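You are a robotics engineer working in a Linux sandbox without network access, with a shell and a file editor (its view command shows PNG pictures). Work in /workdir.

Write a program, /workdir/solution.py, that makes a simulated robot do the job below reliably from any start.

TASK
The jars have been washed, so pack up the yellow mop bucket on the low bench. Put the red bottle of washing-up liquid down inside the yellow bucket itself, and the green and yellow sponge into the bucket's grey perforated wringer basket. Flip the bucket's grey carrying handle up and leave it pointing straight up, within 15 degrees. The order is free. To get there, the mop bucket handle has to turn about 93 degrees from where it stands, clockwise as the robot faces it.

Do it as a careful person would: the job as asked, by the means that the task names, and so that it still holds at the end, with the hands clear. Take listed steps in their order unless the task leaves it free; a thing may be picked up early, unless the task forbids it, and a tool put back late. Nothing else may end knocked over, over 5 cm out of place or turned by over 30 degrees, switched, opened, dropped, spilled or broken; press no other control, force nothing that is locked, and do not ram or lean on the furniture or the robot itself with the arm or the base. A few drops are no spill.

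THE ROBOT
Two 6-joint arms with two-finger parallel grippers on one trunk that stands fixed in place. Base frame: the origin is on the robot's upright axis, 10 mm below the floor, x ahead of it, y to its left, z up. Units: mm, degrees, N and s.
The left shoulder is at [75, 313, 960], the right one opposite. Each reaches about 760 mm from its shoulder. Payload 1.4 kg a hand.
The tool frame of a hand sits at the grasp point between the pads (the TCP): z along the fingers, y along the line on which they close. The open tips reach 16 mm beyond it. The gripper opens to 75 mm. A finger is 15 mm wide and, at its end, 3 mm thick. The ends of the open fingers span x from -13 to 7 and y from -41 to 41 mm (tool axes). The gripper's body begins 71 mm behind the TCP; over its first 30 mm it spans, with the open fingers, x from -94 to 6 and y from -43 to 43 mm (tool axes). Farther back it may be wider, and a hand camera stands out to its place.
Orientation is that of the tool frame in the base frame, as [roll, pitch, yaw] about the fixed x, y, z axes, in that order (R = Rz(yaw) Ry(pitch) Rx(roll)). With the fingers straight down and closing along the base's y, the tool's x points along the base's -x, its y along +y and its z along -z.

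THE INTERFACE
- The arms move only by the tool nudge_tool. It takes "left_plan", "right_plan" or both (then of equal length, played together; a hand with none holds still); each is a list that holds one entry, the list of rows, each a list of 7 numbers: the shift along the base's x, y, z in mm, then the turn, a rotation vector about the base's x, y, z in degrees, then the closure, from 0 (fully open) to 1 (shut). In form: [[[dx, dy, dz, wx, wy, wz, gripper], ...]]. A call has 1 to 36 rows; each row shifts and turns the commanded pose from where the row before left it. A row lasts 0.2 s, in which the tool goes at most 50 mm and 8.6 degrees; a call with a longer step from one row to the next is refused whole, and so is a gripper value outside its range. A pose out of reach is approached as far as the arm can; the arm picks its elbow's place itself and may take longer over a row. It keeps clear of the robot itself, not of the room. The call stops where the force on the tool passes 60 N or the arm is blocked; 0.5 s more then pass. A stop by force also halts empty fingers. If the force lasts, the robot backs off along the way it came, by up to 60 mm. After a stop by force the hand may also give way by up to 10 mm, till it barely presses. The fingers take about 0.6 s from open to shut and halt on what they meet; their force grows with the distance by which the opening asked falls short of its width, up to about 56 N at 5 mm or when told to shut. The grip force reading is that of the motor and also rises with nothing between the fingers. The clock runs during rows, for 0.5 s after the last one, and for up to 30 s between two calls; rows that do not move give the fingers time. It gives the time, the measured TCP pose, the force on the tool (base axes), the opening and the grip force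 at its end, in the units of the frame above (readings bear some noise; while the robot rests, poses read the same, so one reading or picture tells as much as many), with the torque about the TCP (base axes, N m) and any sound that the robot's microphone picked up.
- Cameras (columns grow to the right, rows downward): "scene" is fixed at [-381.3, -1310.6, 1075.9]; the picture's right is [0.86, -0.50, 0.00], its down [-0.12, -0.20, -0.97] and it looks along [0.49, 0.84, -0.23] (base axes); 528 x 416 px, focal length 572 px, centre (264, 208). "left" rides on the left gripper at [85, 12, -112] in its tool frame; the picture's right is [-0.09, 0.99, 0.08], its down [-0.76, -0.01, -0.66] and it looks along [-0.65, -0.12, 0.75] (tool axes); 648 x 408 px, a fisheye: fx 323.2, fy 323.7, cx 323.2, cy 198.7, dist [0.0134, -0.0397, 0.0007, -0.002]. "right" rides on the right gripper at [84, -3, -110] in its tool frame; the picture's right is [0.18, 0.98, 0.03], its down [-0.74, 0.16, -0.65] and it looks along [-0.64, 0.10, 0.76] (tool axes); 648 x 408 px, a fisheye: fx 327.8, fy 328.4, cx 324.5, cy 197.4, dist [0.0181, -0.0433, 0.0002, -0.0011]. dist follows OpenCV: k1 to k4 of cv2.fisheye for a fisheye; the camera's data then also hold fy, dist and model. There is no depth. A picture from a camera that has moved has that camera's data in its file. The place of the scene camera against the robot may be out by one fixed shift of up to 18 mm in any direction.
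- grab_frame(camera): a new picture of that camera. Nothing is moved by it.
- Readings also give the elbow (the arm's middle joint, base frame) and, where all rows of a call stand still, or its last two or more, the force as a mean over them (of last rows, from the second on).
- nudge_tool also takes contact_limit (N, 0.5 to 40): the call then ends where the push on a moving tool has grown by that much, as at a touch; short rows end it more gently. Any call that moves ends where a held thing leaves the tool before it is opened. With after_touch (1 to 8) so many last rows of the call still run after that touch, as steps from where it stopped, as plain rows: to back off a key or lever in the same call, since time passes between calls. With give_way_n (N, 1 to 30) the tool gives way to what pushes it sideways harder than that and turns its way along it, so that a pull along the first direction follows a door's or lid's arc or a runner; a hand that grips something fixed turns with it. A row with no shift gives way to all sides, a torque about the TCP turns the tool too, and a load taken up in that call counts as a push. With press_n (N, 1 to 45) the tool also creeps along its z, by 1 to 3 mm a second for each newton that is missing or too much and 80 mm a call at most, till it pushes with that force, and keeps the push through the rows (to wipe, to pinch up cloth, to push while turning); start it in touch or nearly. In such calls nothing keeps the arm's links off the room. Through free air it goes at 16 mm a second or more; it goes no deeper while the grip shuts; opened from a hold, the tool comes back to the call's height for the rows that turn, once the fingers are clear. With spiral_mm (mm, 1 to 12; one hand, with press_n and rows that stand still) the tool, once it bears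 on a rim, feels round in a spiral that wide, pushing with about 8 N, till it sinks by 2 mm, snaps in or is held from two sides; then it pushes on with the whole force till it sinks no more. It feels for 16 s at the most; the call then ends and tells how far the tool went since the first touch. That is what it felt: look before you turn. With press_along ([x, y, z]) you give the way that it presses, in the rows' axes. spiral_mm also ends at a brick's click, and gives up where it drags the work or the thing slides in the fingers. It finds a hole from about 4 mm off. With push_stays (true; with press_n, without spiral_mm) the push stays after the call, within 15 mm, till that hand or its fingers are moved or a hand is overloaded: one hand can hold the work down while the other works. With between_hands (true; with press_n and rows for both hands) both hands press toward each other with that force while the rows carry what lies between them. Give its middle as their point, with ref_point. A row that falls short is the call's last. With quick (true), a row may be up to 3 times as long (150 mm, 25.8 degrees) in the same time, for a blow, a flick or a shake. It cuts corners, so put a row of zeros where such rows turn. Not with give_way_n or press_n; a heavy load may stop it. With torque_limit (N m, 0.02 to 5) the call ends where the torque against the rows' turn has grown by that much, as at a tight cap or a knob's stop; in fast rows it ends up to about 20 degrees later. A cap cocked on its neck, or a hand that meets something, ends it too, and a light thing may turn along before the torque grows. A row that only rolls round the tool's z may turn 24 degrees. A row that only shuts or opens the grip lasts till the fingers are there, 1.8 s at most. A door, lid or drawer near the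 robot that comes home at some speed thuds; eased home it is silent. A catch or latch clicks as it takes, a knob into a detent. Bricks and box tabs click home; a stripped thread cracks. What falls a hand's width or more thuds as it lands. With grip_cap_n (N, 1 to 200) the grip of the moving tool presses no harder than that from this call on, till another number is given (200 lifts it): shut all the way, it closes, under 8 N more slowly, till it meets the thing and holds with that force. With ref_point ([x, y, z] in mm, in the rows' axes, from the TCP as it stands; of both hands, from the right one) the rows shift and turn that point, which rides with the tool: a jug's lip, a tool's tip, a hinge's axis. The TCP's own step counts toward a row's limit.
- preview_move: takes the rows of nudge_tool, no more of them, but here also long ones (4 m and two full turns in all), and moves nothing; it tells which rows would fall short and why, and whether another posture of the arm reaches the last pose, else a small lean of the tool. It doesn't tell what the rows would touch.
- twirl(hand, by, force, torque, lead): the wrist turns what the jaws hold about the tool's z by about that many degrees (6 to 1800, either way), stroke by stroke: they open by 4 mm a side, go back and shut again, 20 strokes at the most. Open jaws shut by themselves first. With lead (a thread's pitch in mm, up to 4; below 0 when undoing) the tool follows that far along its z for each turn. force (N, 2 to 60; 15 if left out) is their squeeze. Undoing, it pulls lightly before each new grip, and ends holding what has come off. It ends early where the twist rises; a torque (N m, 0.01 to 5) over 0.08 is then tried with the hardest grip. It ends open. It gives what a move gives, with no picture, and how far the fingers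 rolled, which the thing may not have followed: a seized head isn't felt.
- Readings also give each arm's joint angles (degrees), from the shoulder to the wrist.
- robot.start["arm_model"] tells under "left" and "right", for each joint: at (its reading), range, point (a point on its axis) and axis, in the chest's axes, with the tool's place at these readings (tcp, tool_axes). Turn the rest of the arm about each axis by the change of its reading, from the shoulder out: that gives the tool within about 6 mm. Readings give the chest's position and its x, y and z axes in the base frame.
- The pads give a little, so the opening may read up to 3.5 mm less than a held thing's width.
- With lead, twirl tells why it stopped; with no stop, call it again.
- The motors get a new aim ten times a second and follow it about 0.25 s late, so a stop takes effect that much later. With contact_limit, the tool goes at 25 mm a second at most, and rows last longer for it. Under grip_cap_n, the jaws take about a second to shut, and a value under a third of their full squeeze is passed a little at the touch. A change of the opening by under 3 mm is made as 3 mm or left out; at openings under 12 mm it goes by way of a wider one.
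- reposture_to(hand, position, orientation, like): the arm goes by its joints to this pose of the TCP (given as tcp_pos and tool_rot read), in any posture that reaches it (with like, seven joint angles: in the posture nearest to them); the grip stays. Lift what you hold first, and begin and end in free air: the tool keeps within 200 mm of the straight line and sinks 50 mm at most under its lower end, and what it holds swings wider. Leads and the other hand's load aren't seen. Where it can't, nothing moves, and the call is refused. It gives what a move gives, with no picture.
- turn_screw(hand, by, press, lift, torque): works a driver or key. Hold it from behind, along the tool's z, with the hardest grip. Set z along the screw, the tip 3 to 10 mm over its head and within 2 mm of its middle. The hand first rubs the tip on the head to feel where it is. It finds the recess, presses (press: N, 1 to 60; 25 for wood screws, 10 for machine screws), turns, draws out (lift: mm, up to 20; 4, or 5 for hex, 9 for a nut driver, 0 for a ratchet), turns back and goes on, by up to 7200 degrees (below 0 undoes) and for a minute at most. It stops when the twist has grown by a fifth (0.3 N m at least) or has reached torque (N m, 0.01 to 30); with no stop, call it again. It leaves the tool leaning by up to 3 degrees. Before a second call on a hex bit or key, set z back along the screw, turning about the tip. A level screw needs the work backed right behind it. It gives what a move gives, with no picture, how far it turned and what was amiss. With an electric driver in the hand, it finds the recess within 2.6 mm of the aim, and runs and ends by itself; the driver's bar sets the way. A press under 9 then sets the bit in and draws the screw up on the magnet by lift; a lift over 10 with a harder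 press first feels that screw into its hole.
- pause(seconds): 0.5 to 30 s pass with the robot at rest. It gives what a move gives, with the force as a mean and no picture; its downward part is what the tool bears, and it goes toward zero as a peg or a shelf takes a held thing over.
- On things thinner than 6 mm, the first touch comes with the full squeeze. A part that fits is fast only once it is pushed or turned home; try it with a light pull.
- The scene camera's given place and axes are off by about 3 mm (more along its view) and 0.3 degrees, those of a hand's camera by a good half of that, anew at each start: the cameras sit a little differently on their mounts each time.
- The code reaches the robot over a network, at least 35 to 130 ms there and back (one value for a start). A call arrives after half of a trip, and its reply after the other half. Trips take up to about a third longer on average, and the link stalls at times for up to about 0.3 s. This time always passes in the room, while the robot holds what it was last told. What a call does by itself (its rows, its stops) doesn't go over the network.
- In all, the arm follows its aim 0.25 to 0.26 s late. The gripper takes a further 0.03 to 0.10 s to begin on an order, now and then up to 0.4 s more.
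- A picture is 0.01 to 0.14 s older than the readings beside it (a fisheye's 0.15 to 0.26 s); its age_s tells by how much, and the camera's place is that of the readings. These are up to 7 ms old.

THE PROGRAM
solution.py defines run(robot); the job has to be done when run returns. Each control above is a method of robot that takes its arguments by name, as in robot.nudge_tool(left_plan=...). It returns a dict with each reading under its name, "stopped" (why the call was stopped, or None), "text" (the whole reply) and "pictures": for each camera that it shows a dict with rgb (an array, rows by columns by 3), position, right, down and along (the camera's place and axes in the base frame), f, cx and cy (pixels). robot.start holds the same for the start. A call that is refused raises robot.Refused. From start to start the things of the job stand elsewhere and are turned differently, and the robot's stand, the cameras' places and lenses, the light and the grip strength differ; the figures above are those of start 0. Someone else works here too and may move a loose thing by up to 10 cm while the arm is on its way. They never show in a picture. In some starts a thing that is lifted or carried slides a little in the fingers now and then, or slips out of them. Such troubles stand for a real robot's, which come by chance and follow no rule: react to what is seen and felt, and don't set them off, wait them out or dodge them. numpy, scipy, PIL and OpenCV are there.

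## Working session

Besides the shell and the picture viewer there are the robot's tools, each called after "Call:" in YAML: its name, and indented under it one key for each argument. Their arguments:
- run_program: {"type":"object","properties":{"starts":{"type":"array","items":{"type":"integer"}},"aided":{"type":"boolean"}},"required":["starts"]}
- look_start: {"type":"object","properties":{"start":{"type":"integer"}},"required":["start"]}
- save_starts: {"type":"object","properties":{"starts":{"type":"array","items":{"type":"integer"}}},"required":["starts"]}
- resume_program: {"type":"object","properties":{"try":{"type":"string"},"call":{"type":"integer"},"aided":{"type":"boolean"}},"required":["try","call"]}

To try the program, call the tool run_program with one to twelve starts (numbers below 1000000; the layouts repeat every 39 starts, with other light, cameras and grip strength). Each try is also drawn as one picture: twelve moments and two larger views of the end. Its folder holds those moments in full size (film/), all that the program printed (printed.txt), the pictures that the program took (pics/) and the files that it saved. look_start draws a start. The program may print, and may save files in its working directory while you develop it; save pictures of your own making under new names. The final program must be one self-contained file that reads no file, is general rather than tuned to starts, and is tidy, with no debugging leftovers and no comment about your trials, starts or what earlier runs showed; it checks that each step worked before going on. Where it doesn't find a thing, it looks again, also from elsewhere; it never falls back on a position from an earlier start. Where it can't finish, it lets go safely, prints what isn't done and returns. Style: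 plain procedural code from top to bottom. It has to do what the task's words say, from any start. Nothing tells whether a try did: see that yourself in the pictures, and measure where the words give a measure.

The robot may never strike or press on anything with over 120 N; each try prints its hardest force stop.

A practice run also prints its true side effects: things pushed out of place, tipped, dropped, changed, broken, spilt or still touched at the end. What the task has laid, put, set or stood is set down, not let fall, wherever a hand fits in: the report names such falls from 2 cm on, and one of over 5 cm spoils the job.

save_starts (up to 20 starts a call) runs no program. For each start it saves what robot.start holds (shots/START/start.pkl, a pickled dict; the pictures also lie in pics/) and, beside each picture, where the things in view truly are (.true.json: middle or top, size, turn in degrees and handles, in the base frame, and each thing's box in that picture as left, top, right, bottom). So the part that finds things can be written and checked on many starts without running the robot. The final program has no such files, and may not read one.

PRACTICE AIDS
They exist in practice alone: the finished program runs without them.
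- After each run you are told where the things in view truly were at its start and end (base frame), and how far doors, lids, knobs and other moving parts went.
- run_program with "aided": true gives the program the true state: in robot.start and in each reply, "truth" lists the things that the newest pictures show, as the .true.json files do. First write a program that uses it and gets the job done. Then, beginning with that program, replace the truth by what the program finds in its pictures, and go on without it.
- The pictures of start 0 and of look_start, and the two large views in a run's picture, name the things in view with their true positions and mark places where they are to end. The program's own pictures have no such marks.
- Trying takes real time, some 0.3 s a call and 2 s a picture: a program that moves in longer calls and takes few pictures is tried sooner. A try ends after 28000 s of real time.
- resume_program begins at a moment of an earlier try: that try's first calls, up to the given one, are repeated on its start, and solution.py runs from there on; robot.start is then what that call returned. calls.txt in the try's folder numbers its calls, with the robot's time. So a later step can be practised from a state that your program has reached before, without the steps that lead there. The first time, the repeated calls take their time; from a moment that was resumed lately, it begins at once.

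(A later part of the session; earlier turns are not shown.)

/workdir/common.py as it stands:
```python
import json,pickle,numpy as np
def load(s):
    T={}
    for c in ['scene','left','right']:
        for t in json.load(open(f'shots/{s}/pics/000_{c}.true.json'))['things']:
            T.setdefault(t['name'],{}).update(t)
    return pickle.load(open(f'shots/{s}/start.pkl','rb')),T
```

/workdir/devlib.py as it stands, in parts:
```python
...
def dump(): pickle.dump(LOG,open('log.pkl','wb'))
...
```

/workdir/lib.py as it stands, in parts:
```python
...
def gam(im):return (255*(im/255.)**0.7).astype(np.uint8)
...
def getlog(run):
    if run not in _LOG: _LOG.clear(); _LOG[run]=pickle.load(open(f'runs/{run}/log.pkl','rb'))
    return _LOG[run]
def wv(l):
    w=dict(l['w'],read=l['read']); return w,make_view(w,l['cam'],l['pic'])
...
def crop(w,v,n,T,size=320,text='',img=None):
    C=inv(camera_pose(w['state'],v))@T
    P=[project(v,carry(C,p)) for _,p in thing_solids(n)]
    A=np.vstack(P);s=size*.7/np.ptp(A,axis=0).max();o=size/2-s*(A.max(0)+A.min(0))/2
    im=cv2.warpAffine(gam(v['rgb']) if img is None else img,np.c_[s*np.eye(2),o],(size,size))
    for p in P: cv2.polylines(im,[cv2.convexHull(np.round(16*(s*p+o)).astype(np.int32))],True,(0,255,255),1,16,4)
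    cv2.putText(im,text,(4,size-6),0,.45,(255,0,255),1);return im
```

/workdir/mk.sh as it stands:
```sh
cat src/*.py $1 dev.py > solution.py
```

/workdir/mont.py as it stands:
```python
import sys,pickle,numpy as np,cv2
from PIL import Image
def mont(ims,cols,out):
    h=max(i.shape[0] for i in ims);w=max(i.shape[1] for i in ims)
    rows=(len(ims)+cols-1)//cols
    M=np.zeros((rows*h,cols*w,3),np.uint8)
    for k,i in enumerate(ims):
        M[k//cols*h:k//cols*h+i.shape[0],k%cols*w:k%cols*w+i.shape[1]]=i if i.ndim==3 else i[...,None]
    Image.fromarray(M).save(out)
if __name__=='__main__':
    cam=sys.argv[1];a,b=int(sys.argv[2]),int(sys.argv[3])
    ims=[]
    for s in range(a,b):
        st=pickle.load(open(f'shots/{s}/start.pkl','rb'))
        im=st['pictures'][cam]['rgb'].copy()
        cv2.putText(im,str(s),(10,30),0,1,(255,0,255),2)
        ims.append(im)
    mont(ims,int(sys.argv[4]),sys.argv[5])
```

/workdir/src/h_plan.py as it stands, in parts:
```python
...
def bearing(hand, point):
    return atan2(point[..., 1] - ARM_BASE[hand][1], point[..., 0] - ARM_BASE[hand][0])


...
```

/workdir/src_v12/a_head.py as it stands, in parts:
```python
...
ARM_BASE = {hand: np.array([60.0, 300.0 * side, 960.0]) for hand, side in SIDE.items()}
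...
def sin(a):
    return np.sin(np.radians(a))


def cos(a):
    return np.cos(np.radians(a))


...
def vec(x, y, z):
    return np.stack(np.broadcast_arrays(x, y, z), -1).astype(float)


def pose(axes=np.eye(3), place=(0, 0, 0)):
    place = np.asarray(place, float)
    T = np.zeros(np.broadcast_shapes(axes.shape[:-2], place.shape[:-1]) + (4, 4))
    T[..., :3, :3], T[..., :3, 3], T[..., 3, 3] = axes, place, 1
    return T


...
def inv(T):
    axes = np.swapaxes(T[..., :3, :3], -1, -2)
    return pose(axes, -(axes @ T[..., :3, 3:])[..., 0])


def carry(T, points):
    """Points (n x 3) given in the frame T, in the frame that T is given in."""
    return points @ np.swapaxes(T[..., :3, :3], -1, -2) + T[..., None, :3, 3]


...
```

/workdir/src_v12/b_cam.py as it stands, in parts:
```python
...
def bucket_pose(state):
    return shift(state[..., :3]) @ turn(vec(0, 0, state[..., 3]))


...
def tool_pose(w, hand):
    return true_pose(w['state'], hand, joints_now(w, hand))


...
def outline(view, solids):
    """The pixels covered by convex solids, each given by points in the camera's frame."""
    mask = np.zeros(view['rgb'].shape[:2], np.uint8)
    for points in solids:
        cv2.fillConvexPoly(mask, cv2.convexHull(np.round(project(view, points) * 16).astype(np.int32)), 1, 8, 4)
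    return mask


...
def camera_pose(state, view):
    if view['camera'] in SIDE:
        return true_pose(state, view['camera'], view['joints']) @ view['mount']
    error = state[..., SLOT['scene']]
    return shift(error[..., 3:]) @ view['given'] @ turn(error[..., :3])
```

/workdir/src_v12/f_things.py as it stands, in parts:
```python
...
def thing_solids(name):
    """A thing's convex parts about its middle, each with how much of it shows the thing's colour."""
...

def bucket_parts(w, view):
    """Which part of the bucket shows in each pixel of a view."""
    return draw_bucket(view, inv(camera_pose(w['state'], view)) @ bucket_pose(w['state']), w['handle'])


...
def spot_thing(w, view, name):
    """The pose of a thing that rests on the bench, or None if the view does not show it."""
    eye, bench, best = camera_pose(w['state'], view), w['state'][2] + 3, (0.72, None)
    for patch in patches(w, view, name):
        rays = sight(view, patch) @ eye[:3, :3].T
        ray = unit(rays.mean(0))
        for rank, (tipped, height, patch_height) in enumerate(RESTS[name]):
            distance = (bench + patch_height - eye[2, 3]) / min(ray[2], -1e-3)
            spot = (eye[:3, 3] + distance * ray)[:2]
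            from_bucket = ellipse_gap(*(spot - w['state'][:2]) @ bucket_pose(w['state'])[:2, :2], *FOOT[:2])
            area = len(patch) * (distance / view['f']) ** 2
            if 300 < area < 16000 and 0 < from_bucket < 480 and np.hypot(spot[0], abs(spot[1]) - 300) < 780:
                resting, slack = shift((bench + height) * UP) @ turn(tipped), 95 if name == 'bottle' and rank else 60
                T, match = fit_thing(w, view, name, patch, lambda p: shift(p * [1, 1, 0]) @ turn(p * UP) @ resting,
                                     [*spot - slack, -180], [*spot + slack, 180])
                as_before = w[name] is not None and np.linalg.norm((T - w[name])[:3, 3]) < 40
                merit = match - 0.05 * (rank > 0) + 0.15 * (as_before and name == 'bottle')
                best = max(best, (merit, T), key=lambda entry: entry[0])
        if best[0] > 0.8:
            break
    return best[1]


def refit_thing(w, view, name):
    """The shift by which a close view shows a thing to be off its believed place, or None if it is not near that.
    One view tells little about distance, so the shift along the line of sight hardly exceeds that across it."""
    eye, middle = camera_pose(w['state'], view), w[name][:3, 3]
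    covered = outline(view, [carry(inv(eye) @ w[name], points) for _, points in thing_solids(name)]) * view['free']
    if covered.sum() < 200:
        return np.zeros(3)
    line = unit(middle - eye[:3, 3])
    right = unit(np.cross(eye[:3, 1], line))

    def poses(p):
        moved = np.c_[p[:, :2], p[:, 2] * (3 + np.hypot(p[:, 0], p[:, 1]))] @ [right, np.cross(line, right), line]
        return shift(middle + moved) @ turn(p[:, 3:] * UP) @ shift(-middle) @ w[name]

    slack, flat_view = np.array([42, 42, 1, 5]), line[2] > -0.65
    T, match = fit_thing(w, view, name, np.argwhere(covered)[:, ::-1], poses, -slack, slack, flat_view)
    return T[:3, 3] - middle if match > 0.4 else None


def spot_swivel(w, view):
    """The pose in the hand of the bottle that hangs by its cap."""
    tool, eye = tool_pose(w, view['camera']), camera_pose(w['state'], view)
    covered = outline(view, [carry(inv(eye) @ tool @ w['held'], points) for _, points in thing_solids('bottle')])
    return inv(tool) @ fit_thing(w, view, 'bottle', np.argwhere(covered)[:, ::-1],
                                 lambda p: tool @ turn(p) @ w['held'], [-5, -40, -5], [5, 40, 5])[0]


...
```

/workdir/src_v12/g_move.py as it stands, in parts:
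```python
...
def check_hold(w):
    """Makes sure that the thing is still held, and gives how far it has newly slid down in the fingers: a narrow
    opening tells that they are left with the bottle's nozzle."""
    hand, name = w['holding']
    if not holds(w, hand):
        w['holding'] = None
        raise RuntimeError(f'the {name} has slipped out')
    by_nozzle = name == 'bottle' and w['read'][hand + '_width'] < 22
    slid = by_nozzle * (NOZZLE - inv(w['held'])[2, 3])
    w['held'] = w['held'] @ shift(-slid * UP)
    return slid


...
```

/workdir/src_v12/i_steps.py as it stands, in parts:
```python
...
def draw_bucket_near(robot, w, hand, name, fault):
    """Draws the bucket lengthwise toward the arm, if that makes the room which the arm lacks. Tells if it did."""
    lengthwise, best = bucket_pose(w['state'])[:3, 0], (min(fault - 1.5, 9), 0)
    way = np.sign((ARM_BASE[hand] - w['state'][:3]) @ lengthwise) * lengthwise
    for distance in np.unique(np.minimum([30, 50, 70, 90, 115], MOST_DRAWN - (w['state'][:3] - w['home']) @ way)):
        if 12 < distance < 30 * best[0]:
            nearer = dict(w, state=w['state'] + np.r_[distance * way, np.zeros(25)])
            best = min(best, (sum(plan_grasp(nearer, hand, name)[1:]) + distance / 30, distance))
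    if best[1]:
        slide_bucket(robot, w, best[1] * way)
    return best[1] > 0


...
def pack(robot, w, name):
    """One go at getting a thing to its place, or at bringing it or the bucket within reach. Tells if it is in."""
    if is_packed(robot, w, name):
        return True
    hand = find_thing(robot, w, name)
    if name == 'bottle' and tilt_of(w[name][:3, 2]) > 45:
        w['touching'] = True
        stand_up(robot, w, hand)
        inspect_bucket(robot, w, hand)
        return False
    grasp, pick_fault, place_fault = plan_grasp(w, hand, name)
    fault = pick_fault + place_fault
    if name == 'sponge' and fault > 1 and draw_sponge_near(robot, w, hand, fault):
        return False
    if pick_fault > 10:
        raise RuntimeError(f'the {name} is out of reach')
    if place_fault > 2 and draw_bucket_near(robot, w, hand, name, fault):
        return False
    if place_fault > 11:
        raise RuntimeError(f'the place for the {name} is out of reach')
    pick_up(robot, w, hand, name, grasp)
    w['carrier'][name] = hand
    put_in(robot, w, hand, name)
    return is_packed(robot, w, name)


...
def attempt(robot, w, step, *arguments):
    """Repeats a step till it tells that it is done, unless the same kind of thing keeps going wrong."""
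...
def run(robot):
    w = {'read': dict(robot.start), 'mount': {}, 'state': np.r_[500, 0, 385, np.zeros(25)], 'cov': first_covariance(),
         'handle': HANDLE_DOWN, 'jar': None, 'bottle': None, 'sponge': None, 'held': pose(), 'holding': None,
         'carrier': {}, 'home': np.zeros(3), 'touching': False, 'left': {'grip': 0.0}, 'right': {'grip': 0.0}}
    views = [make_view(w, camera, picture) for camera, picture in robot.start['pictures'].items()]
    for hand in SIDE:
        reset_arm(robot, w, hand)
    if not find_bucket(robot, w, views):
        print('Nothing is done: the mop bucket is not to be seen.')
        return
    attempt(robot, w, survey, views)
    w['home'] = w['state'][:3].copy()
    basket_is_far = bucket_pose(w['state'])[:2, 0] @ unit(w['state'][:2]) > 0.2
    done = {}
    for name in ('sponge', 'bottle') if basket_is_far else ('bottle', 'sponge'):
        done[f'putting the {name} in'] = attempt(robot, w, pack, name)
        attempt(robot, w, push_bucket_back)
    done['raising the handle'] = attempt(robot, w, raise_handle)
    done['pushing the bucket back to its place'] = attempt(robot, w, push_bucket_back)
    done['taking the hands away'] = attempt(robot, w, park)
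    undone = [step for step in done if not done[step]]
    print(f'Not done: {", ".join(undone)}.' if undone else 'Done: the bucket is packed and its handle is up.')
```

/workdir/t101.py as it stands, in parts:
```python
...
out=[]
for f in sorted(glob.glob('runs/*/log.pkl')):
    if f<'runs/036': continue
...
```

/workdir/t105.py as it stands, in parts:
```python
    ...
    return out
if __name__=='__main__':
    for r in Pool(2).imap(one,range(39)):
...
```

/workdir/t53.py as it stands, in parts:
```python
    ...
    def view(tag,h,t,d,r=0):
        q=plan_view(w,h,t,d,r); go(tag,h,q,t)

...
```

```bash
cd /workdir && python - <<'EOF'
def sub(f,a,b):
    s=open(f).read();assert s.count(a)==1,a;open(f,'w').write(s.replace(a,b))
I='src/i_steps.py'
sub(I,'''    """Draws the bucket lengthwise toward the arm, if that makes the room which the arm lacks. Tells if it did."""
    lengthwise, best = bucket_pose(w['state'])[:3, 0], (min(fault - 1.5, 9), 0)
    way = np.sign((ARM_BASE[hand] - w['state'][:3]) @ lengthwise) * lengthwise
''','''    """Draws the bucket toward the arm, as nearly lengthwise as may be, if that makes the room which the arm lacks.
    Tells if it did."""
    heading = bearing(hand, w['state'][:3])
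    heading += np.clip((w['state'][3] - heading + 90) % 180 - 90, -35, 35)
    way, best = -vec(cos(heading), sin(heading), 0), (min(fault - 1.5, 9), 0)
''')
sub(I,"    w['carrier'][name] = hand\n","    w['carrier'][name], w['dropped'] = hand, None\n")
sub(I,"""         'carrier': {}, 'home': np.zeros(3), 'touching': False, 'left': {'grip': 0.0}, 'right': {'grip': 0.0}}
""","""         'carrier': {}, 'dropped': None, 'home': np.zeros(3), 'touching': False,
         'left': {'grip': 0.0}, 'right': {'grip': 0.0}}
""")
sub(I,"""attempt(robot, w, pack, name)
""","""attempt(robot, w, pack, name)
        done[f'setting the {name} down without letting it fall'] = w['dropped'] != name
""")
sub('src/g_move.py',"""        w['holding'] = None
        raise""","""        w['holding'], w['dropped'] = None, name
        raise""")
EOF
sh mk.sh
```

```text
(no output)
```

Call:
run_program:
  starts: [7860,7865,7844,7845,7872,7874,7876,7868,7869,7821]
  aided: true

```text
start 7860: the program ran to its end; ended at 557 s after 215 calls; force stops 0; side effects: none; picture: runs/070_start7860/film.png
truly, at the start (base frame, mm): washing-up liquid middle [397.0, 406.0, 499.0], turned 65.0 degrees; mop bucket top [431.0, 176.0, 390.0], turned -16.0 degrees; sponge middle [558.0, -81.0, 403.0]; mop bucket top [580.0, 133.0, 543.0], turned -16.0 degrees; mop bucket handle middle [492.0, 62.0, 628.0], turned to 93.0 degrees (shut 93.0, open -93.0)
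truly, at the end (base frame, mm): washing-up liquid middle [427.0, 160.0, 503.0], turned 41.0 degrees; sponge middle [576.0, 136.0, 560.0]; mop bucket top [579.0, 130.0, 543.0], turned -11.0 degrees; mop bucket handle middle [515.0, 140.0, 725.0], turned to 1.6 degrees (shut 93.0, open -93.0); jar lid middle [528.0, -507.0, 803.0], turned -107.0 degrees
truly, parts that move: mop bucket handle turns from 93 (shut) to -93 (open) degrees: 93 at the start, 1.6 to 93 on the way, 1.6 at the end
Done: the bucket is packed and its handle is up.

start 7865: the program ran to its end; ended at 409 s after 176 calls; force stops 0; side effects: none; picture: runs/070_start7865/film.png
truly, at the start (base frame, mm): washing-up liquid middle [463.0, 415.0, 496.0], turned 7.0 degrees; mop bucket top [412.0, 141.0, 387.0], turned -4.0 degrees; sponge middle [513.0, -199.0, 399.0]; mop bucket top [567.0, 130.0, 540.0], turned -4.0 degrees; mop bucket handle middle [496.0, 42.0, 624.0], turned to 93.0 degrees (shut 93.0, open -93.0)
truly, at the end (base frame, mm): washing-up liquid middle [398.0, 149.0, 500.0], turned -98.0 degrees; mop bucket top [416.0, 143.0, 387.0], turned -5.0 degrees; sponge middle [577.0, 132.0, 556.0]; mop bucket top [570.0, 130.0, 540.0], turned -5.0 degrees; mop bucket handle middle [506.0, 134.0, 722.0], turned to 1.2 degrees (shut 93.0, open -93.0); jar lid middle [584.0, -486.0, 800.0], turned -59.0 degrees
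truly, parts that move: mop bucket handle turns from 93 (shut) to -93 (open) degrees: 93 at the start, 1.2 to 93 on the way, 1.2 at the end
Mishap: the fingers did not get round the sponge
Done: the bucket is packed and its handle is up.

start 7844: the program ran to its end; ended at 690 s after 262 calls; force stops 0; side effects: none; picture: runs/070_start7844/film.png
truly, at the start (base frame, mm): washing-up liquid middle [543.0, 451.0, 492.0], turned -91.0 degrees; mop bucket top [662.0, 254.0, 384.0], turned -178.0 degrees; sponge middle [495.0, -161.0, 396.0]; mop bucket top [507.0, 248.0, 537.0], turned -178.0 degrees; mop bucket handle middle [568.0, 343.0, 621.0], turned to 93.0 degrees (shut 93.0, open -93.0)
truly, at the end (base frame, mm): washing-up liquid middle [628.0, 459.0, 405.0], turned -94.0 degrees; mop bucket top [650.0, 245.0, 384.0], turned -168.0 degrees; sponge middle [502.0, 217.0, 553.0]; mop bucket top [499.0, 212.0, 537.0], turned -168.0 degrees; mop bucket handle middle [561.0, 231.0, 718.0], turned to 2.9 degrees (shut 93.0, open -93.0); jar lid middle [587.0, -513.0, 797.0], turned -65.0 degrees
truly, parts that move: mop bucket handle turns from 93 (shut) to -93 (open) degrees: 93 at the start, 2.9 to 93 on the way, 2.9 at the end
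Mishap: stopped in row 10 (left hand): the held thing left the tool; the commanded pose is
Mishap: stopped in row 9 (left hand): the held thing left the tool; the commanded pose is 
Mishap: the bottle is no longer where it was
Mishap: the bottle is no longer where it was
Mishap: the bottle is no longer where it was
Mishap: the bottle is no longer where it was
Mishap: the bottle is no longer where it was
Not done: putting the bottle in, setting the bottle down without letting it fall.

start 7845: the program ran to its end; ended at 474 s after 189 calls; force stops 0; side effects: sponge was let fall 3 cm into its place; picture: runs/070_start7845/film.png
truly, at the start (base frame, mm): washing-up liquid middle [537.0, 410.0, 497.0], turned 159.0 degrees; mop bucket top [422.0, 199.0, 388.0], turned 2.0 degrees; sponge middle [461.0, -54.0, 401.0]; mop bucket top [577.0, 204.0, 541.0], turned 2.0 degrees; mop bucket handle middle [515.0, 109.0, 626.0], turned to 93.0 degrees (shut 93.0, open -93.0)
truly, at the end (base frame, mm): washing-up liquid middle [409.0, 170.0, 501.0], turned 176.0 degrees; sponge middle [572.0, 207.0, 558.0]; mop bucket top [566.0, 202.0, 541.0], turned 10.0 degrees; mop bucket handle middle [502.0, 190.0, 723.0], turned to -0.1 degrees (shut 93.0, open -93.0)
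truly, parts that move: mop bucket handle turns from 93 (shut) to -93 (open) degrees: 93 at the start, -0.1 to 93 on the way, -0.1 at the end
Done: the bucket is packed and its handle is up.

start 7872: the program ran to its end; ended at 494 s after 204 calls; force stops 0; side effects: none; picture: runs/070_start7872/film.png
truly, at the start (base frame, mm): washing-up liquid middle [442.0, 402.0, 501.0], turned 98.0 degrees; sponge middle [456.0, -275.0, 405.0]; mop bucket top [616.0, 29.0, 546.0], turned -86.0 degrees; mop bucket handle middle [519.0, 87.0, 630.0], turned to 93.0 degrees (shut 93.0, open -93.0)
truly, at the end (base frame, mm): washing-up liquid middle [600.0, 184.0, 505.0], turned 36.0 degrees; mop bucket top [600.0, 181.0, 393.0], turned -78.0 degrees; sponge middle [637.0, 24.0, 562.0]; mop bucket top [631.0, 29.0, 546.0], turned -78.0 degrees; mop bucket handle middle [617.0, 92.0, 728.0], turned to 0.7 degrees (shut 93.0, open -93.0); jar lid middle [507.0, -556.0, 806.0], turned -48.0 degrees
truly, parts that move: mop bucket handle turns from 93 (shut) to -93 (open) degrees: 93 at the start, 0.7 to 93 on the way, 0.7 at the end
Mishap: stopped in row 8 (right hand): the held thing left the tool; the commanded pose is
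Done: the bucket is packed and its handle is up.

start 7874: the program ran to its end; ended at 343 s after 159 calls; force stops 0; side effects: none; picture: runs/070_start7874/film.png
truly, at the start (base frame, mm): washing-up liquid middle [478.0, 335.0, 499.0], turned -55.0 degrees; mop bucket top [554.0, -18.0, 391.0], turned 89.0 degrees; sponge middle [447.0, -293.0, 403.0]; mop bucket top [556.0, 137.0, 544.0], turned 89.0 degrees; mop bucket handle middle [648.0, 71.0, 628.0], turned to 93.0 degrees (shut 93.0, open -93.0)
truly, at the end (base frame, mm): washing-up liquid middle [543.0, -36.0, 503.0], turned -9.0 degrees; mop bucket top [553.0, -18.0, 391.0], turned 89.0 degrees; sponge middle [561.0, 139.0, 560.0]; mop bucket top [556.0, 137.0, 544.0], turned 89.0 degrees; mop bucket handle middle [550.0, 72.0, 725.0], turned to -3.1 degrees (shut 93.0, open -93.0); jar lid middle [587.0, -606.0, 804.0], turned -131.0 degrees
truly, parts that move: mop bucket handle turns from 93 (shut) to -93 (open) degrees: 93 at the start, -3.1 to 93 on the way, -3.1 at the end
Done: the bucket is packed and its handle is up.

start 7876: the program ran to its end; ended at 442 s after 182 calls; force stops 0; side effects: none; picture: runs/070_start7876/film.png
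truly, at the start (base frame, mm): washing-up liquid middle [437.0, 335.0, 486.0], turned -76.0 degrees; sponge middle [463.0, -241.0, 389.0]; mop bucket handle middle [518.0, 59.0, 614.0], turned to 93.0 degrees (shut 93.0, open -93.0)
truly, at the end (base frame, mm): washing-up liquid middle [583.0, 166.0, 490.0], turned -136.0 degrees; sponge middle [634.0, 4.0, 546.0]; mop bucket top [637.0, 8.0, 530.0], turned -73.0 degrees; mop bucket handle middle [613.0, 68.0, 712.0], turned to 2.7 degrees (shut 93.0, open -93.0); jar lid middle [471.0, -554.0, 790.0], turned -111.0 degrees
truly, parts that move: mop bucket handle turns from 93 (shut) to -93 (open) degrees: 93 at the start, 2.7 to 93 on the way, 2.7 at the end
Done: the bucket is packed and its handle is up.

start 7868: the program ran to its end; ended at 461 s after 195 calls; force stops 0; side effects: none; picture: runs/070_start7868/film.png
truly, at the start (base frame, mm): washing-up liquid middle [501.0, 221.0, 498.0], turned 5.0 degrees; mop bucket top [633.0, 11.0, 390.0], turned -160.0 degrees; sponge middle [608.0, -228.0, 402.0]; mop bucket top [488.0, -42.0, 543.0], turned -160.0 degrees; mop bucket handle middle [517.0, 67.0, 627.0], turned to 93.0 degrees (shut 93.0, open -93.0)
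truly, at the end (base frame, mm): washing-up liquid middle [621.0, 48.0, 502.0], turned -56.0 degrees; sponge middle [472.0, -26.0, 559.0]; mop bucket top [477.0, -21.0, 543.0], turned -164.0 degrees; mop bucket handle middle [538.0, 0.0, 724.0], turned to 1.9 degrees (shut 93.0, open -93.0); jar lid middle [594.0, -549.0, 803.0], turned -26.0 degrees
truly, parts that move: mop bucket handle turns from 93 (shut) to -93 (open) degrees: 93 at the start, 1.9 to 93 on the way, 1.9 at the end
Done: the bucket is packed and its handle is up.

start 7869: the program ran to its end; ended at 422 s after 187 calls; force stops 0; side effects: none; picture: runs/070_start7869/film.png
truly, at the start (base frame, mm): washing-up liquid middle [459.0, 301.0, 488.0], turned -36.0 degrees; mop bucket top [648.0, 21.0, 379.0], turned -151.0 degrees; sponge middle [387.0, -304.0, 392.0]; mop bucket top [512.0, -55.0, 532.0], turned -151.0 degrees; mop bucket handle middle [524.0, 58.0, 617.0], turned to 93.0 degrees (shut 93.0, open -93.0)
truly, at the end (base frame, mm): washing-up liquid middle [640.0, 26.0, 492.0], turned -73.0 degrees; sponge middle [517.0, -82.0, 549.0]; mop bucket top [517.0, -81.0, 532.0], turned -147.0 degrees; mop bucket handle middle [572.0, -47.0, 714.0], turned to -0.5 degrees (shut 93.0, open -93.0); jar lid middle [527.0, -585.0, 792.0], turned -131.0 degrees
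truly, parts that move: mop bucket handle turns from 93 (shut) to -93 (open) degrees: 93 at the start, -0.5 to 93 on the way, -0.5 at the end
Done: the bucket is packed and its handle is up.

start 7821: the program ran to its end; ended at 450 s after 160 calls; force stops 0; side effects: none; picture: runs/070_start7821/film.png
truly, at the start (base frame, mm): washing-up liquid middle [397.0, 406.0, 499.0], turned 65.0 degrees; mop bucket top [431.0, 176.0, 390.0], turned -16.0 degrees; sponge middle [558.0, -81.0, 403.0]; mop bucket top [580.0, 133.0, 543.0], turned -16.0 degrees; mop bucket handle middle [492.0, 62.0, 628.0], turned to 93.0 degrees (shut 93.0, open -93.0)
truly, at the end (base frame, mm): washing-up liquid middle [425.0, 179.0, 503.0], turned 31.0 degrees; sponge middle [582.0, 135.0, 560.0]; mop bucket handle middle [517.0, 147.0, 725.0], turned to 2.6 degrees (shut 93.0, open -93.0); jar lid middle [528.0, -507.0, 803.0], turned -107.0 degrees
truly, parts that move: mop bucket handle turns from 93 (shut) to -93 (open) degrees: 93 at the start, 2.6 to 93 on the way, 2.6 at the end
Done: the bucket is packed and its handle is up.
```

```bash
cd /workdir && cat src/*.py > solution.py; for d in runs/070_*; do echo == $d; grep -h "place.* r lag\|drawn\|^!" $d/full.txt | sed 's/  */ /g; s/ B \[.*//; s/ r lag.*//' | cut -c1-150; done
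```

```text
== runs/070_start7821
[23 c68 t283] place 5.5 [-26.3 -1.3 10.6 -13. 56.5 14.4 0.1 -0. ]
== runs/070_start7844
drawn [-89.9 -3.7 -0. ] [-89.5 -2.3 -3. ] 182
drawn [88.2 1.9 0. ] [12. -7.5 -4.6] 188
drawn [-29.4 -5.9 -0. ] [-15.8 -19.5 -4.7] 188
[70 c182 t540] place 0.0 [-17.7 -21.2 0. -0.7 48.4 -1.1 -0. 0. ]
drawn [15.3 19.2 0. ] [ -9.6 -19.7 -5.7] 193
== runs/070_start7845
drawn [-68.3 -15.5 -0. ] [-73.4 -4.6 0.1] 6
[26 c69 t236] place 0.0 [-22.7 -15.2 0. -10.8 47.1 10. 0. 0. ]
drawn [74.2 6. -0. ] [-10.4 -12.9 1.7] 10
== runs/070_start7860
drawn [-69.1 -11. -0. ] [-65.2 -1.8 1.3] 346
[31 c83 t300] place 0.0 [-8.7 21.3 6.7 0.7 34.6 31.1 0.2 -0.3]
drawn [65.4 2.9 -0. ] [ -2.6 -10.3 1.5] 348
== runs/070_start7865
[23 c67 t216] place 2.4 [-24.6 -9.5 5.3 -17.7 55.1 11. 0. 0. ]
== runs/070_start7868
drawn [-70. -2.1 -0. ] [-74.2 -3.6 0.8] 201
drawn [74.6 3.5 0. ] [-10.7 19.4 -0.9] 196
[52 c143 t360] place 0.0 [-11.9 -14.5 0. 3.3 10.2 -16.7 0. -0. ]
== runs/070_start7869
drawn [-69.9 -4. -0. ] [-76.5 0.1 0.9] 211
drawn [76.9 0.3 0. ] [ 3.4 -22.7 -1.4] 214
[46 c136 t320] place 0.0 [-9.8 0.5 0. -5.2 7.2 36.9 0. -0. ]
== runs/070_start7872
[43 c112 t278] place 0.0 [ -2.3 -16.3 5.2 -1.4 23.1 -14.4 -0.1 0.1]
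drawn [21.5 43. -0. ] [ 7. -27.6 0. ] 281
drawn [-6.1 26.5 0. ] [ 4. 2.4 -0.1] 281
== runs/070_start7874
[33 c93 t207] place 0.0 [-14.6 -21.4 0. 9.6 43.4 -14.6 -0. 0.1]
== runs/070_start7876
drawn [-25.4 -65.2 -0. ] [-16. -60.3 2.4] 279
[41 c110 t290] place 3.9 [-21.5 -10.1 17.4 1.9 23.1 0.3 -0.1 -0. ]
drawn [16.1 61.1 -0. ] [ 8.8 -7.2 3. ] 287
```

```bash
cd /workdir; grep -v "plan sponge\|mv \|fl \|push \|settle" runs/070_start7844/full.txt | sed 's/  */ /g; s/ B \[.*//' | cut -c1-140 | sed -n 5,62p
```

```text
[9 c19 t58] spot sponge right None 0.43
handle [79. 1.]
[11 c24 t79] spot bottle left [-1.1 4.9 6.7] dyaw -3 tilt 0/0 0.75
[11 c24 t79] plan bottle left [0. 4.9] q [ 25. 75. 94. -30. 117. 31.] held [58. 0. 67.]
[11 c24 t79] plan bottle left [0. 5.] q [ 25. 75. 91. -23. 121. 38.] held [57. 0. 68.]
[11 c24 t79] plan bottle left [0. 4.9] q [ 25. 75. 90. -21. 121. 39.] held [56. 0. 69.]
[11 c24 t79] plan bottle left [0. 1.3] q [ 24. 75. 87. -14. 115. 37.] held [49. 0. 75.]
[11 c24 t79] plan bottle left [0. 0.] q [ 22. 75. 84. -9. 112. 36.] held [44. 0. 78.]
[15 c34 t115] grip drag l lag [ 5. -0.5 -0.7] w 36.3 51.2
[16 c42 t130] grip drag l lag [ 0.1 -0. 0.1] w 75.0 0.1
drawn [-89.9 -3.7 -0. ] [-89.5 -2.3 -3. ] 182
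[20 c49 t146] spot bottle left [-2.5 6.6 3.8] dyaw 1 tilt 0/0 0.74
[20 c49 t146] plan bottle left [0. 0.] q [ 23. 76. 81. -6. 113. 37.] held [44. 0. 79.]
[21 c51 t155] refit bottle [-7.4 2.5 0.1] 0.97 was [-2.5 6.6 3.8] dyaw 1 tilt 0/0
[22 c53 t157] refit bottle [ 0. -0.4 -0.1] 0.97 was [-9.9 9.1 4. ] dyaw 1 tilt 0/0
[23 c57 t163] grip take_hold l lag [0.7 0.1 0.9] w 30.0 52.6
Mishap: stopped in row 10 (left hand): the held thing left the tool; the commanded pose is now the measured one
[25 c63 t172] spot bottle left [-1. 6.3 1.6] dyaw 1 tilt 0/1 0.58
[25 c63 t172] plan bottle left [0. 0.3] q [ 24. 77. 80. 0. 119. 53.] held [45. -0. 78.]
[26 c65 t182] refit bottle [-8.2 1.7 -1.5] 0.97 was [-2. 6.3 2.6] dyaw 1 tilt 0/0
[27 c68 t184] refit bottle [-2.4 0.9 1.6] 0.97 was [-10.2 8. 1.1] dyaw 1 tilt 0/0
[28 c72 t190] grip take_hold l lag [ 0.8 1.4 -0.7] w 30.1 52.8
Mishap: stopped in row 9 (left hand): the held thing left the tool; the commanded pose is now the measured one
[30 c78 t199] spot bottle left [-106.9 0.2 89.1] dyaw -64 tilt 0/90 0.82
[30 c78 t199] plan bottle left [0. 0.] q [ 25. 83. 61. 29. 123. 85.] held [42. -0. 80.]
[31 c80 t208] refit bottle None 0.14 was [-106.9 0.2 89.1] dyaw -64 tilt 0/90
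Mishap: the bottle is no longer where it was
[33 c83 t215] spot bottle left [-105.5 -2.6 89.1] dyaw -69 tilt 0/90 0.81
[33 c83 t215] plan bottle left [0. 0.] q [ 25. 83. 60. 30. 122. 86.] held [41. 0. 80.]
[34 c85 t223] refit bottle None 0.17 was [-105.5 -2.6 89.1] dyaw -69 tilt 0/90
Mishap: the bottle is no longer where it was
[36 c88 t230] spot bottle left [-103.8 -4.9 89.1] dyaw -86 tilt 0/90 0.81
[36 c88 t230] plan bottle left [0. 0.] q [ 24. 88. 49. 43. 121. 99.] held [40. 0. 81.]
[37 c90 t239] refit bottle None -0.17 was [-103.8 -4.9 89.1] dyaw -86 tilt 0/90
Mishap: the bottle is no longer where it was
[39 c93 t246] spot bottle left [-104.5 -5.1 89.1] dyaw -80 tilt 0/90 0.82
[39 c93 t246] plan bottle left [0. 0.] q [ 24. 86. 53. 40. 122. 97.] held [41. 0. 81.]
[40 c95 t255] refit bottle None -0.02 was [-104.5 -5.1 89.1] dyaw -80 tilt 0/90
Mishap: the bottle is no longer where it was
[42 c98 t262] spot bottle left [-104.9 -4.6 88.9] dyaw -76 tilt 0/90 0.82
[42 c98 t262] plan bottle left [0. 0.] q [ 24. 81. 65. 26. 121. 83.] held [39. 0. 81.]
[43 c100 t272] refit bottle None 0.21 was [-104.9 -4.6 88.9] dyaw -76 tilt 0/90
Mishap: the bottle is no longer where it was
drawn [88.2 1.9 0. ] [12. -7.5 -4.6] 188
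[51 c126 t350] spot sponge right None 0.21
[52 c127 t350] spot sponge scene None 0.62
[53 c130 t366] spot sponge left None 0.62
[54 c131 t366] spot sponge scene [-0.9 2.4 2. ] dyaw 0 tilt 0/16.0 0.09
[55 c134 t382] spot sponge right [-12.4 -0.7 2. ] dyaw 2 tilt 0/16.0 0.5
[55 c134 t382] wipe right 0 [-3. 13. 13. 0. -1.] 457
[55 c134 t382] wipe right 0 [ 3. 13. -13. 0. 0.] 457
[55 c134 t382] wipe right 0 [ 3. 13. -13. 0. 1.] 457
[57 c142 t435] spot sponge right [5. 3.1 2. ] dyaw -2 tilt 0/16.0 0.01
[58 c144 t437] spot sponge right [-5. 2.2 2. ] dyaw 2 tilt 0/16.0 0.1
[62 c154 t478] grip drag l lag [ 4.1 -0.4 0.7] w 40.3 53.4
[63 c162 t491] grip drag l lag [-1.5 -0.1 0.9] w 75.0 0.1
drawn [-29.4 -5.9 -0. ] [-15.8 -19.5 -4.7] 188
[67 c170 t514] spot sponge right [-3.9 0.8 2. ] dyaw 0 tilt 0/16.0 0.07
```

```bash
cd /workdir && export OMP_NUM_THREADS=1; cat > t106.py <<'EOF'
from lib import *
import lib
L=getlog('070_start7844');ims=[]
_f=lib.fit_thing
def ft(w,v,n,*a):
    r=_f(w,v,n,*a);print('  fit',r[0][:3,3].round(),r[0][:3,2].round(1),round(r[1],2));ims.append(crop(w,v,n,r[0],324,f'{r[1]:.2f}'));return r
lib.fit_thing=ft
w,v=wv(L[30]);spot_thing(w,v,'bottle')
print(L[30]['truth']['washing-up liquid'],w['bottle'][:3,3],camera_pose(w['state'],v)[:3,3])
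top=np.hstack([gam(L[30]['pic']['rgb']),gam(L[31]['pic']['rgb'])])
ims=(ims+[0*ims[0]]*4)[:4]
mont([top,np.hstack(ims)],1,'m.png')
EOF
python t106.py
```

```text
  fit [526. 456. 494.] [0. 0. 1.] 0.75
  fit [630. 464. 407.] [ 1.  -0.1  0. ] 0.82
{'name': 'washing-up liquid', 'centre': [628.0, 459.0, 405.0], 'size': [78.0, 50.0, 225.0], 'yaw': -94.0, 'tilt': 90, 'foot_top_z': [378.0, 431.0]} [516.43 455.86 494.78] [437.42 424.53 831.  ]
```

View /workdir/m.png

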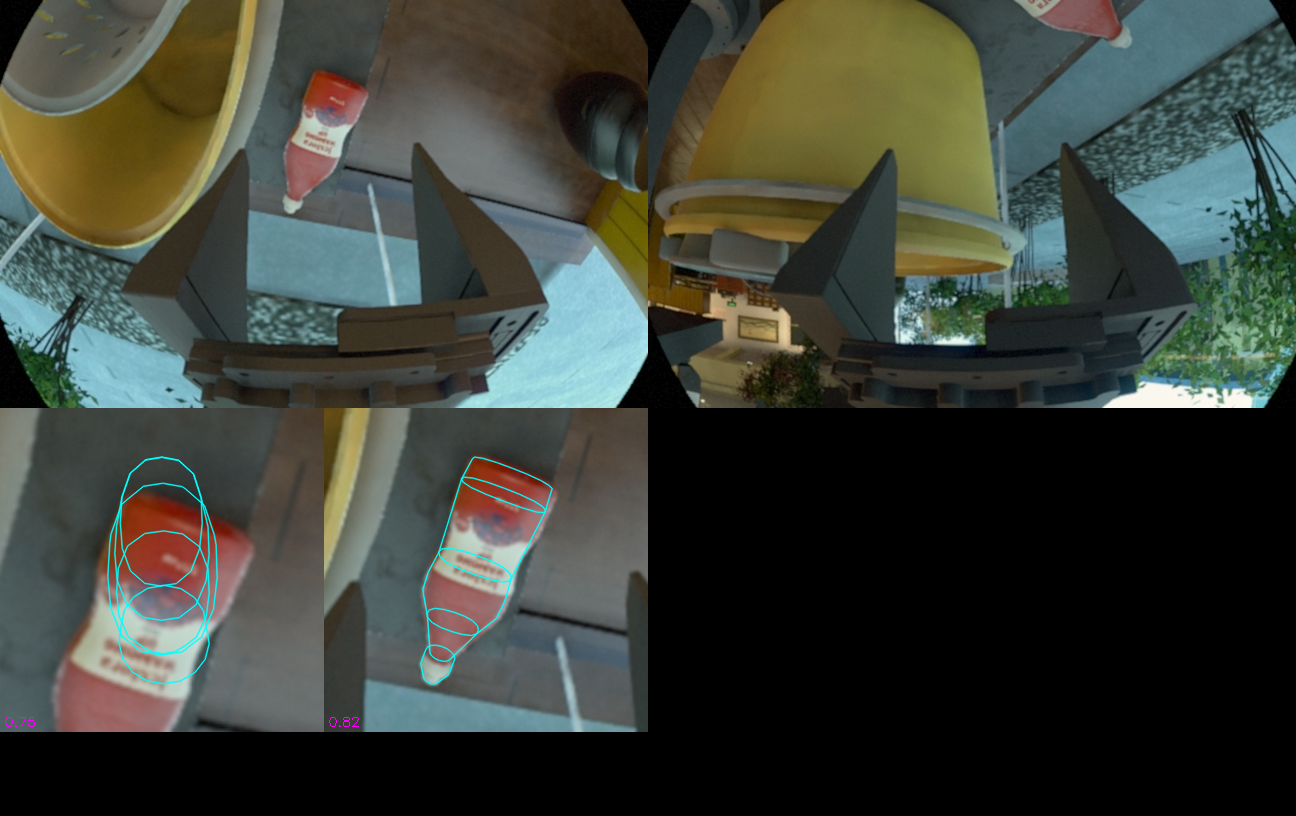

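```bash
cd /workdir && export OMP_NUM_THREADS=1 OPENBLAS_NUM_THREADS=1; cat > t107.py <<'EOF'
from lib import *
import lib,re
from multiprocessing import Pool
def one(f):
    txt=open(f.replace('log.pkl','full.txt')).read()
    idx=sorted({int(m) for m in re.findall(r'\[(\d+) c\d+ t\d+\] spot bottle',txt)})
    L=pickle.load(open(f,'rb'));out=[]
    if '070_start7844' in f: idx+=[52,53,54]
    for i in idx[:14]:
        l=L[i];t=l['truth'].get('washing-up liquid')
        if not l.get('w') or not t: continue
        out.append((f[5:-8],i,dict(l,pic=dict(l['pic']))))
    return out
if __name__=='__main__':
    R=sum(Pool(2).map(one,[f for f in sorted(glob.glob('runs/*/log.pkl')) if f>'runs/021'],1),[])
    pickle.dump(R,open('bviews.pkl','wb'));print(len(R),sum(r[2]['truth']['washing-up liquid']['tilt']>45 for r in R))
EOF
python t107.py; cat > t108.py <<'EOF'
from lib import *
import lib
from multiprocessing import Pool
R=pickle.load(open('bviews.pkl','rb'));F=[]
_f=lib.fit_thing
def ft(w,v,n,*a):
    r=_f(w,v,n,*a);eye=camera_pose(w['state'],v)
    cov=outline(v,[carry(inv(eye)@r[0],p) for _,p in thing_solids(n)])*v['free']
    F.append((r[0],r[1],int((cov*(v[n]>0.3)).sum()),len(a[0])));return r
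lib.fit_thing=ft
def one(k):
    run,i,l=R[k];F.clear();w,v=wv(l);T=spot_thing(w,v,'bottle');t=l['truth']['washing-up liquid']
    return run,i,l['cam'],t,T,list(F),w['bottle']
if __name__=='__main__':
    O=Pool(2).map(one,range(len(R)),4);pickle.dump(O,open(sys.argv[1],'wb'))
EOF
timeout 560 python t108.py b0.pkl; cat > t109.py <<'EOF'
from lib import *
O=pickle.load(open(sys.argv[1],'rb'));n=0;none=0
for run,i,cam,t,T,F,B in O:
    e=lambda X:np.linalg.norm(X[:3,3]-t['centre'])
    good=[f for f in F if e(f[0])<40];bad=[f for f in F if e(f[0])>=40]
    g=max(good,key=lambda f:f[1],default=None);b=max(bad,key=lambda f:f[1],default=None)
    ab=lambda f:'*' if B is not None and np.linalg.norm((f[0]-B)[:3,3])<40 else ''
    st='none' if T is None else 'ok' if e(T)<40 else 'WRONG';n+=st=='ok';none+=st=='none'
    if st=='WRONG' or g and (g[1]<0.78 or b and b[1]>g[1]-0.1):
        print(run[:3],run[9:],i,cam[0],t['tilt'],st,g and f'good {g[1]:.2f}{ab(g)} {g[2]}',b and f'bad {b[1]:.2f}{ab(b)} {b[2]} {"L" if b[0][2,2]<.5 else "S"}')
print(len(O),n,none)
EOF
python t109.py b0.pkl
```

```text
188 46
026 32 20 l 90 none good 0.49 832 bad -0.58 10 S
026 35 26 l 90 ok good 0.76* 5985 bad 0.53 4878 S
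026 35 29 l 90 ok good 0.78* 5456 None
027 32 23 l 90 ok good 0.76* 5205 bad 0.45 4973 S
027 32 25 l 90 ok good 0.72* 5054 bad 0.46 4820 S
035 35 19 l 0 ok good 0.75* 1286 bad -0.89 1286 L
039 50 6 l 0 ok good 0.76 761 bad 0.16 718 L
048 2052 6 l 0 ok good 0.76 718 bad 0.68 716 L
056 2049 6 l 0 none good 0.45 260 bad 0.16 258 L
057 2049 6 l 0 none good 0.48 309 bad 0.29 309 L
058 7813 21 l 0 ok good 0.69* 1506 bad -1.80 0 L
060 7836 6 l 0 ok good 0.77 763 bad 0.69 776 L
061 7836 6 l 0 ok good 0.75 709 bad 0.67 730 L
062 156 6 l 0 ok good 0.96 1308 bad 0.88 1333 L
062 7838 6 l 0 WRONG None bad 0.89 625 L
069 7872 6 l 0 none good 0.52 342 bad 0.46 151 S
070 7844 30 l 90 WRONG good 0.82 3352 bad 0.75* 1654 S
070 7844 33 l 90 WRONG good 0.82 3280 bad 0.77* 1648 S
070 7844 36 l 90 WRONG good 0.82 3252 bad 0.77* 1661 S
070 7844 39 l 90 WRONG good 0.80 3395 bad 0.76* 1668 S
070 7844 42 l 90 WRONG good 0.81 3442 bad 0.77* 1655 S
070 7844 52 s 90 WRONG good 0.84 1297 bad 0.90 1641 L
070 7844 54 s 90 WRONG good 0.83 1301 bad 0.82 152 S
070 7868 6 l 0 ok good 0.82 1006 bad 0.73 1052 L
070 7872 6 l 0 none good 0.56 385 bad 0.49 158 S
188 139 41
```

```bash
cd /workdir && export OMP_NUM_THREADS=1 OPENBLAS_NUM_THREADS=1; python - <<'EOF'
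def sub(f,a,b):
    s=open(f).read();assert s.count(a)==1,a;open(f,'w').write(s.replace(a,b))
F='src/f_things.py'
sub(F,'''def bucket_parts(w, view):''','''def thing_outline(w, view, name, T):
    """The part of a view that a thing covers in a pose."""
    in_camera = inv(camera_pose(w['state'], view)) @ T
    return outline(view, [carry(in_camera, points) for _, points in thing_solids(name)])


def bucket_parts(w, view):''')
sub(F,'''    """The pose of a thing that rests on the bench, or None if the view does not show it."""
    eye, bench, best = camera_pose(w['state'], view), w['state'][2] + 3, (0.72, None)
''','''    """The pose of a thing that rests on the bench, or None if the view does not show it. The foot of the lying
    bottle looks like a standing one, so a pose counts for more the more of the red it explains."""
    eye, bench, best = camera_pose(w['state'], view), w['state'][2] + 3, (0, 0, None)
''')
sub(F,'''                merit = match - 0.05 * (rank > 0) + 0.15 * (as_before and name == 'bottle')
                best = max(best, (merit, T), key=lambda entry: entry[0])
        if best[0] > 0.8:
            break
    return best[1]
''','''                merit = match - 0.05 * (rank > 0) + 0.12 * (as_before and name == 'bottle')
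                red = (name == 'bottle') * (thing_outline(w, view, name, T) * view['free'] * (view[name] > 0.3)).sum()
                if merit > 0.72:
                    best = max(best, (merit + 0.3 * np.log1p(red), merit, T), key=lambda entry: entry[0])
        if best[1] > 0.8:
            break
    return best[2]
''')
sub(F,"outline(view, [carry(inv(eye) @ w[name], points) for _, points in thing_solids(name)]) * view['free']","thing_outline(w, view, name, w[name]) * view['free']")
sub(F,"""    tool, eye = tool_pose(w, view['camera']), camera_pose(w['state'], view)
    covered = outline(view, [carry(inv(eye) @ tool @ w['held'], points) for _, points in thing_solids('bottle')])
""","""    tool = tool_pose(w, view['camera'])
    covered = thing_outline(w, view, 'bottle', tool @ w['held'])
""")
EOF
awk 'length>120' src/*.py; timeout 560 python t108.py b1.pkl; python t109.py b1.pkl | grep -v " ok "
```

```text
026 32 20 l 90 none good 0.49 832 bad -0.58 10 S
056 2049 6 l 0 none good 0.45 260 bad 0.16 258 L
057 2049 6 l 0 none good 0.48 309 bad 0.29 309 L
062 7838 6 l 0 WRONG None bad 0.89 625 L
069 7872 6 l 0 none good 0.52 342 bad 0.46 151 S
070 7844 52 s 90 WRONG good 0.84 1297 bad 0.90 1641 L
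070 7844 54 s 90 WRONG good 0.83 1301 bad 0.90 1649 L
070 7872 6 l 0 none good 0.56 385 bad 0.49 158 S
188 144 41
```

```bash
cd /workdir && sh mk.sh; for s in 7865 7872; do grep -B7 -A1 "Mishap" runs/070_start$s/full.txt | sed 's/  */ /g' | cut -c1-140; echo; done
```

```text
[15 c35 t154] mv pick_up r lag [-3. 1.1 -2.6] w 75.0 0.1 B [-0.9 1.1 0.6] [502.0, 135.0] 93.0
[16 c37 t155] refit sponge [-0.1 -1. 0.5] 0.99 was [-2.8 2.3 5.5] dyaw 0 tilt 0/16.0 B [-0.9 1.1 0.6] [502.0, 135.0] 93.0
[16 c38 t157] mv pick_up r lag [-2.4 0.1 -2. ] w 75.0 0.2 B [-0.9 1.1 0.6] [502.0, 135.0] 93.0
[16 c41 t164] mv take_hold r lag [4.9 3.2 5. ] w 75.0 0.0 B [-0.9 1.1 0.6] [502.0, 135.0] 93.0
[17 c46 t168] grip take_hold r lag [-0.6 -0.5 1.6] w 51.1 0.4 B [-0.9 1.1 0.6] [502.0, 135.0] 93.0
[18 c48 t168] grip take_hold r lag [4.2 1.6 4.7] w 75.0 0.1 B [-0.9 1.1 0.6] [502.0, 135.0] 93.0
[18 c49 t172] mv take_hold r lag [-1.2 0.7 -2.9] w 75.0 0.1 B [-0.9 1.1 0.6] [502.0, 135.0] 93.0
Mishap: the fingers did not get round the sponge
[20 c52 t175] spot sponge right [-10.4 -2.2 3.6] dyaw -1 tilt 0/16.0 0.23 B [-0.8 1.1 0.6] [502.0, 135.0] 93.0

[34 c85 t219] settle r lag [-4. -1.8 -6.4] w 75.0 0.1 0.0
[34 c86 t220] mv drag r lag [ 2.7 -0.4 3.1] w 75.0 0.0 B [ 1.6 -1.1 -0.6] [612.0, 94.0] 93.0
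[35 c89 t223] grip drag r lag [5.4 5.3 0.5] w 29.5 51.9 B [ 2.6 -0.1 -0.6] [611.0, 93.0] 93.0
[35 c90 t226] mv drag r lag [ 6.2 5.6 -4.1] w 29.5 52.4 B [ 2.6 -0.1 -0.6] [611.0, 93.0] 93.0
[35 c91 t233] mv drag r lag [ 9.3 17.1 -2.9] w 28.5 51.8 B [13.6 35.9 -1.6] [600.0, 57.0] 93.0
[35 c94 t238] fl relax r lag [-2. 0.9 -0. ] w 11.5 52.4 B [17.6 45.9 -0.6] [596.0, 47.0] 93.0
[36 c96 t239] grip drag r lag [-2.7 0.3 -0.2] w 74.8 0.1 B [17.6 45.9 -0.6] [596.0, 47.0] 93.0
Mishap: stopped in row 8 (right hand): the held thing left the tool; the commanded pose is now the measured one
SEARCH 39 True [-16.2 -46. -0.2 -1.3] B [ 1.4 -0. -0.8] [596.0, 47.0] 93.0
```

Call:
resume_program:
  try: "070_start7844"
  call: 78
  aided: true

```text
start 7844: the program ran to its end; ended at 231 s after 11 calls; force stops 0; side effects: mop bucket was pushed out of place; picture: runs/071_start7844/film.png
truly, at the start (base frame, mm): washing-up liquid middle [543.0, 451.0, 492.0], turned -91.0 degrees; mop bucket top [662.0, 254.0, 384.0], turned -178.0 degrees; sponge middle [495.0, -161.0, 396.0]; mop bucket top [507.0, 248.0, 537.0], turned -178.0 degrees; mop bucket handle middle [568.0, 343.0, 621.0], turned to 93.0 degrees (shut 93.0, open -93.0)
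truly, at the end (base frame, mm): washing-up liquid middle [628.0, 459.0, 405.0], turned -94.0 degrees; mop bucket top [572.0, 250.0, 384.0], turned -178.0 degrees; sponge middle [495.0, -161.0, 396.0]; mop bucket top [417.0, 245.0, 537.0], turned -178.0 degrees; mop bucket handle middle [479.0, 340.0, 621.0], turned to 93.0 degrees (shut 93.0, open -93.0); jar lid middle [587.0, -513.0, 797.0], turned -65.0 degrees
truly, parts that move: mop bucket handle turns from 93 (shut) to -93 (open) degrees: 93 at the start, 93 to 93 on the way, 93 at the end
CRASH   File "solution.py", line 1010, in plan_view
CRASH     return optimise(cost, [azimuth - 25, -10, 26, -60, 50, -100], [azimuth + 25, 110
CRASH            ~~~~~~~~^^^^^^^^^^^^^^^^^^^^^^^^^^^^^^^^^^^^^^^^^^^^^^^^^^^^^^^^^^^^^^^^^
CRASH   File "solution.py", line 1712, in wrapped
CRASH     r=f(*a,**k)
CRASH   File "solution.py", line 528, in optimise
CRASH     costs = cost(crowd)
CRASH   File "solution.py", line 1001, in cost
CRASH     ray = target - (T @ w['mount'][hand])[:, :3, 3]
CRASH                         ~~~~~~~~~~^^^^^^
CRASH KeyError: 'right'
CRASH
```

```bash
cd /workdir && cat src/*.py > solution.py; grep "bottle\|standup\|push \|Mishap\|swivel" runs/071_start7844/full.txt | sed 's/  */ /g; s/ B \[.*//' | cut -c1-130 | head -40
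```

```text
[4 c10 t222] spot bottle left [-6.3 9.4 11.6] dyaw 1 tilt 90/90 0.85
```

```bash
cd /workdir && sh mk.sh; sed -n 74,79p runs/070_start7844/calls.txt; tail -22 dev.py | cut -c1-160
```

```text
74 192.9 s reposture_to
75 193.0 s grab_frame
76 197.2 s nudge_tool
77 198.6 s nudge_tool
78 198.7 s grab_frame
79 207.9 s nudge_tool
    fn=_sys._getframe(2).f_code.co_name
    if fn in('take_hold','set_down','stand_up','drag'): rb.grab_frame(camera=h); _P('grip',fn,_h(w,h),_B(w))
_hook('set_grip',_grip)
_hook('settle',lambda r,rb,w,h:np.linalg.norm(lag(w,h))>5 and _P('  settle',_h(w,h),round(w[h]['weight'],1)))
def _sl(r,rb,w,h,*a):
    fn=_sys._getframe(2).f_code.co_name
    if fn in('move_in','haul'): fn=_sys._getframe(3).f_code.co_name
    if fn!='slide': _P('  mv',fn,_h(w,h),_e(w['holding'][1],tool_pose(w,h)@w['held']) if w['holding'] else '',_B(w))
_hook('slide',_sl);_hook('follow',lambda r,rb,w,h,*a:_sys._getframe(2).f_code.co_name in('slide','travel','settle') or _P('  fl',_sys._getframe(2).f_code.co_nam
_run=run
def run(robot):
    global SPY
    np.set_printoptions(precision=1,suppress=True,linewidth=200)
    SPY=_Spy(robot)
    import io,contextlib
    buf=io.StringIO()
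    with contextlib.redirect_stdout(buf):
        try: _run(SPY)
        except Exception: print('CRASH',_tb.format_exc()[-900:].replace('\n','\nCRASH '))
    open('full.txt','w').write(buf.getvalue())
    print(*[l[:90] for l in buf.getvalue().splitlines() if l.startswith(('Mishap','CRASH','{','Not','Done','!'))][-12:],sep='\n')
    _pk.dump(SPY.log,open('log.pkl','wb')); _pk.dump(SPY.calls,open('calls.pkl','wb'))
```

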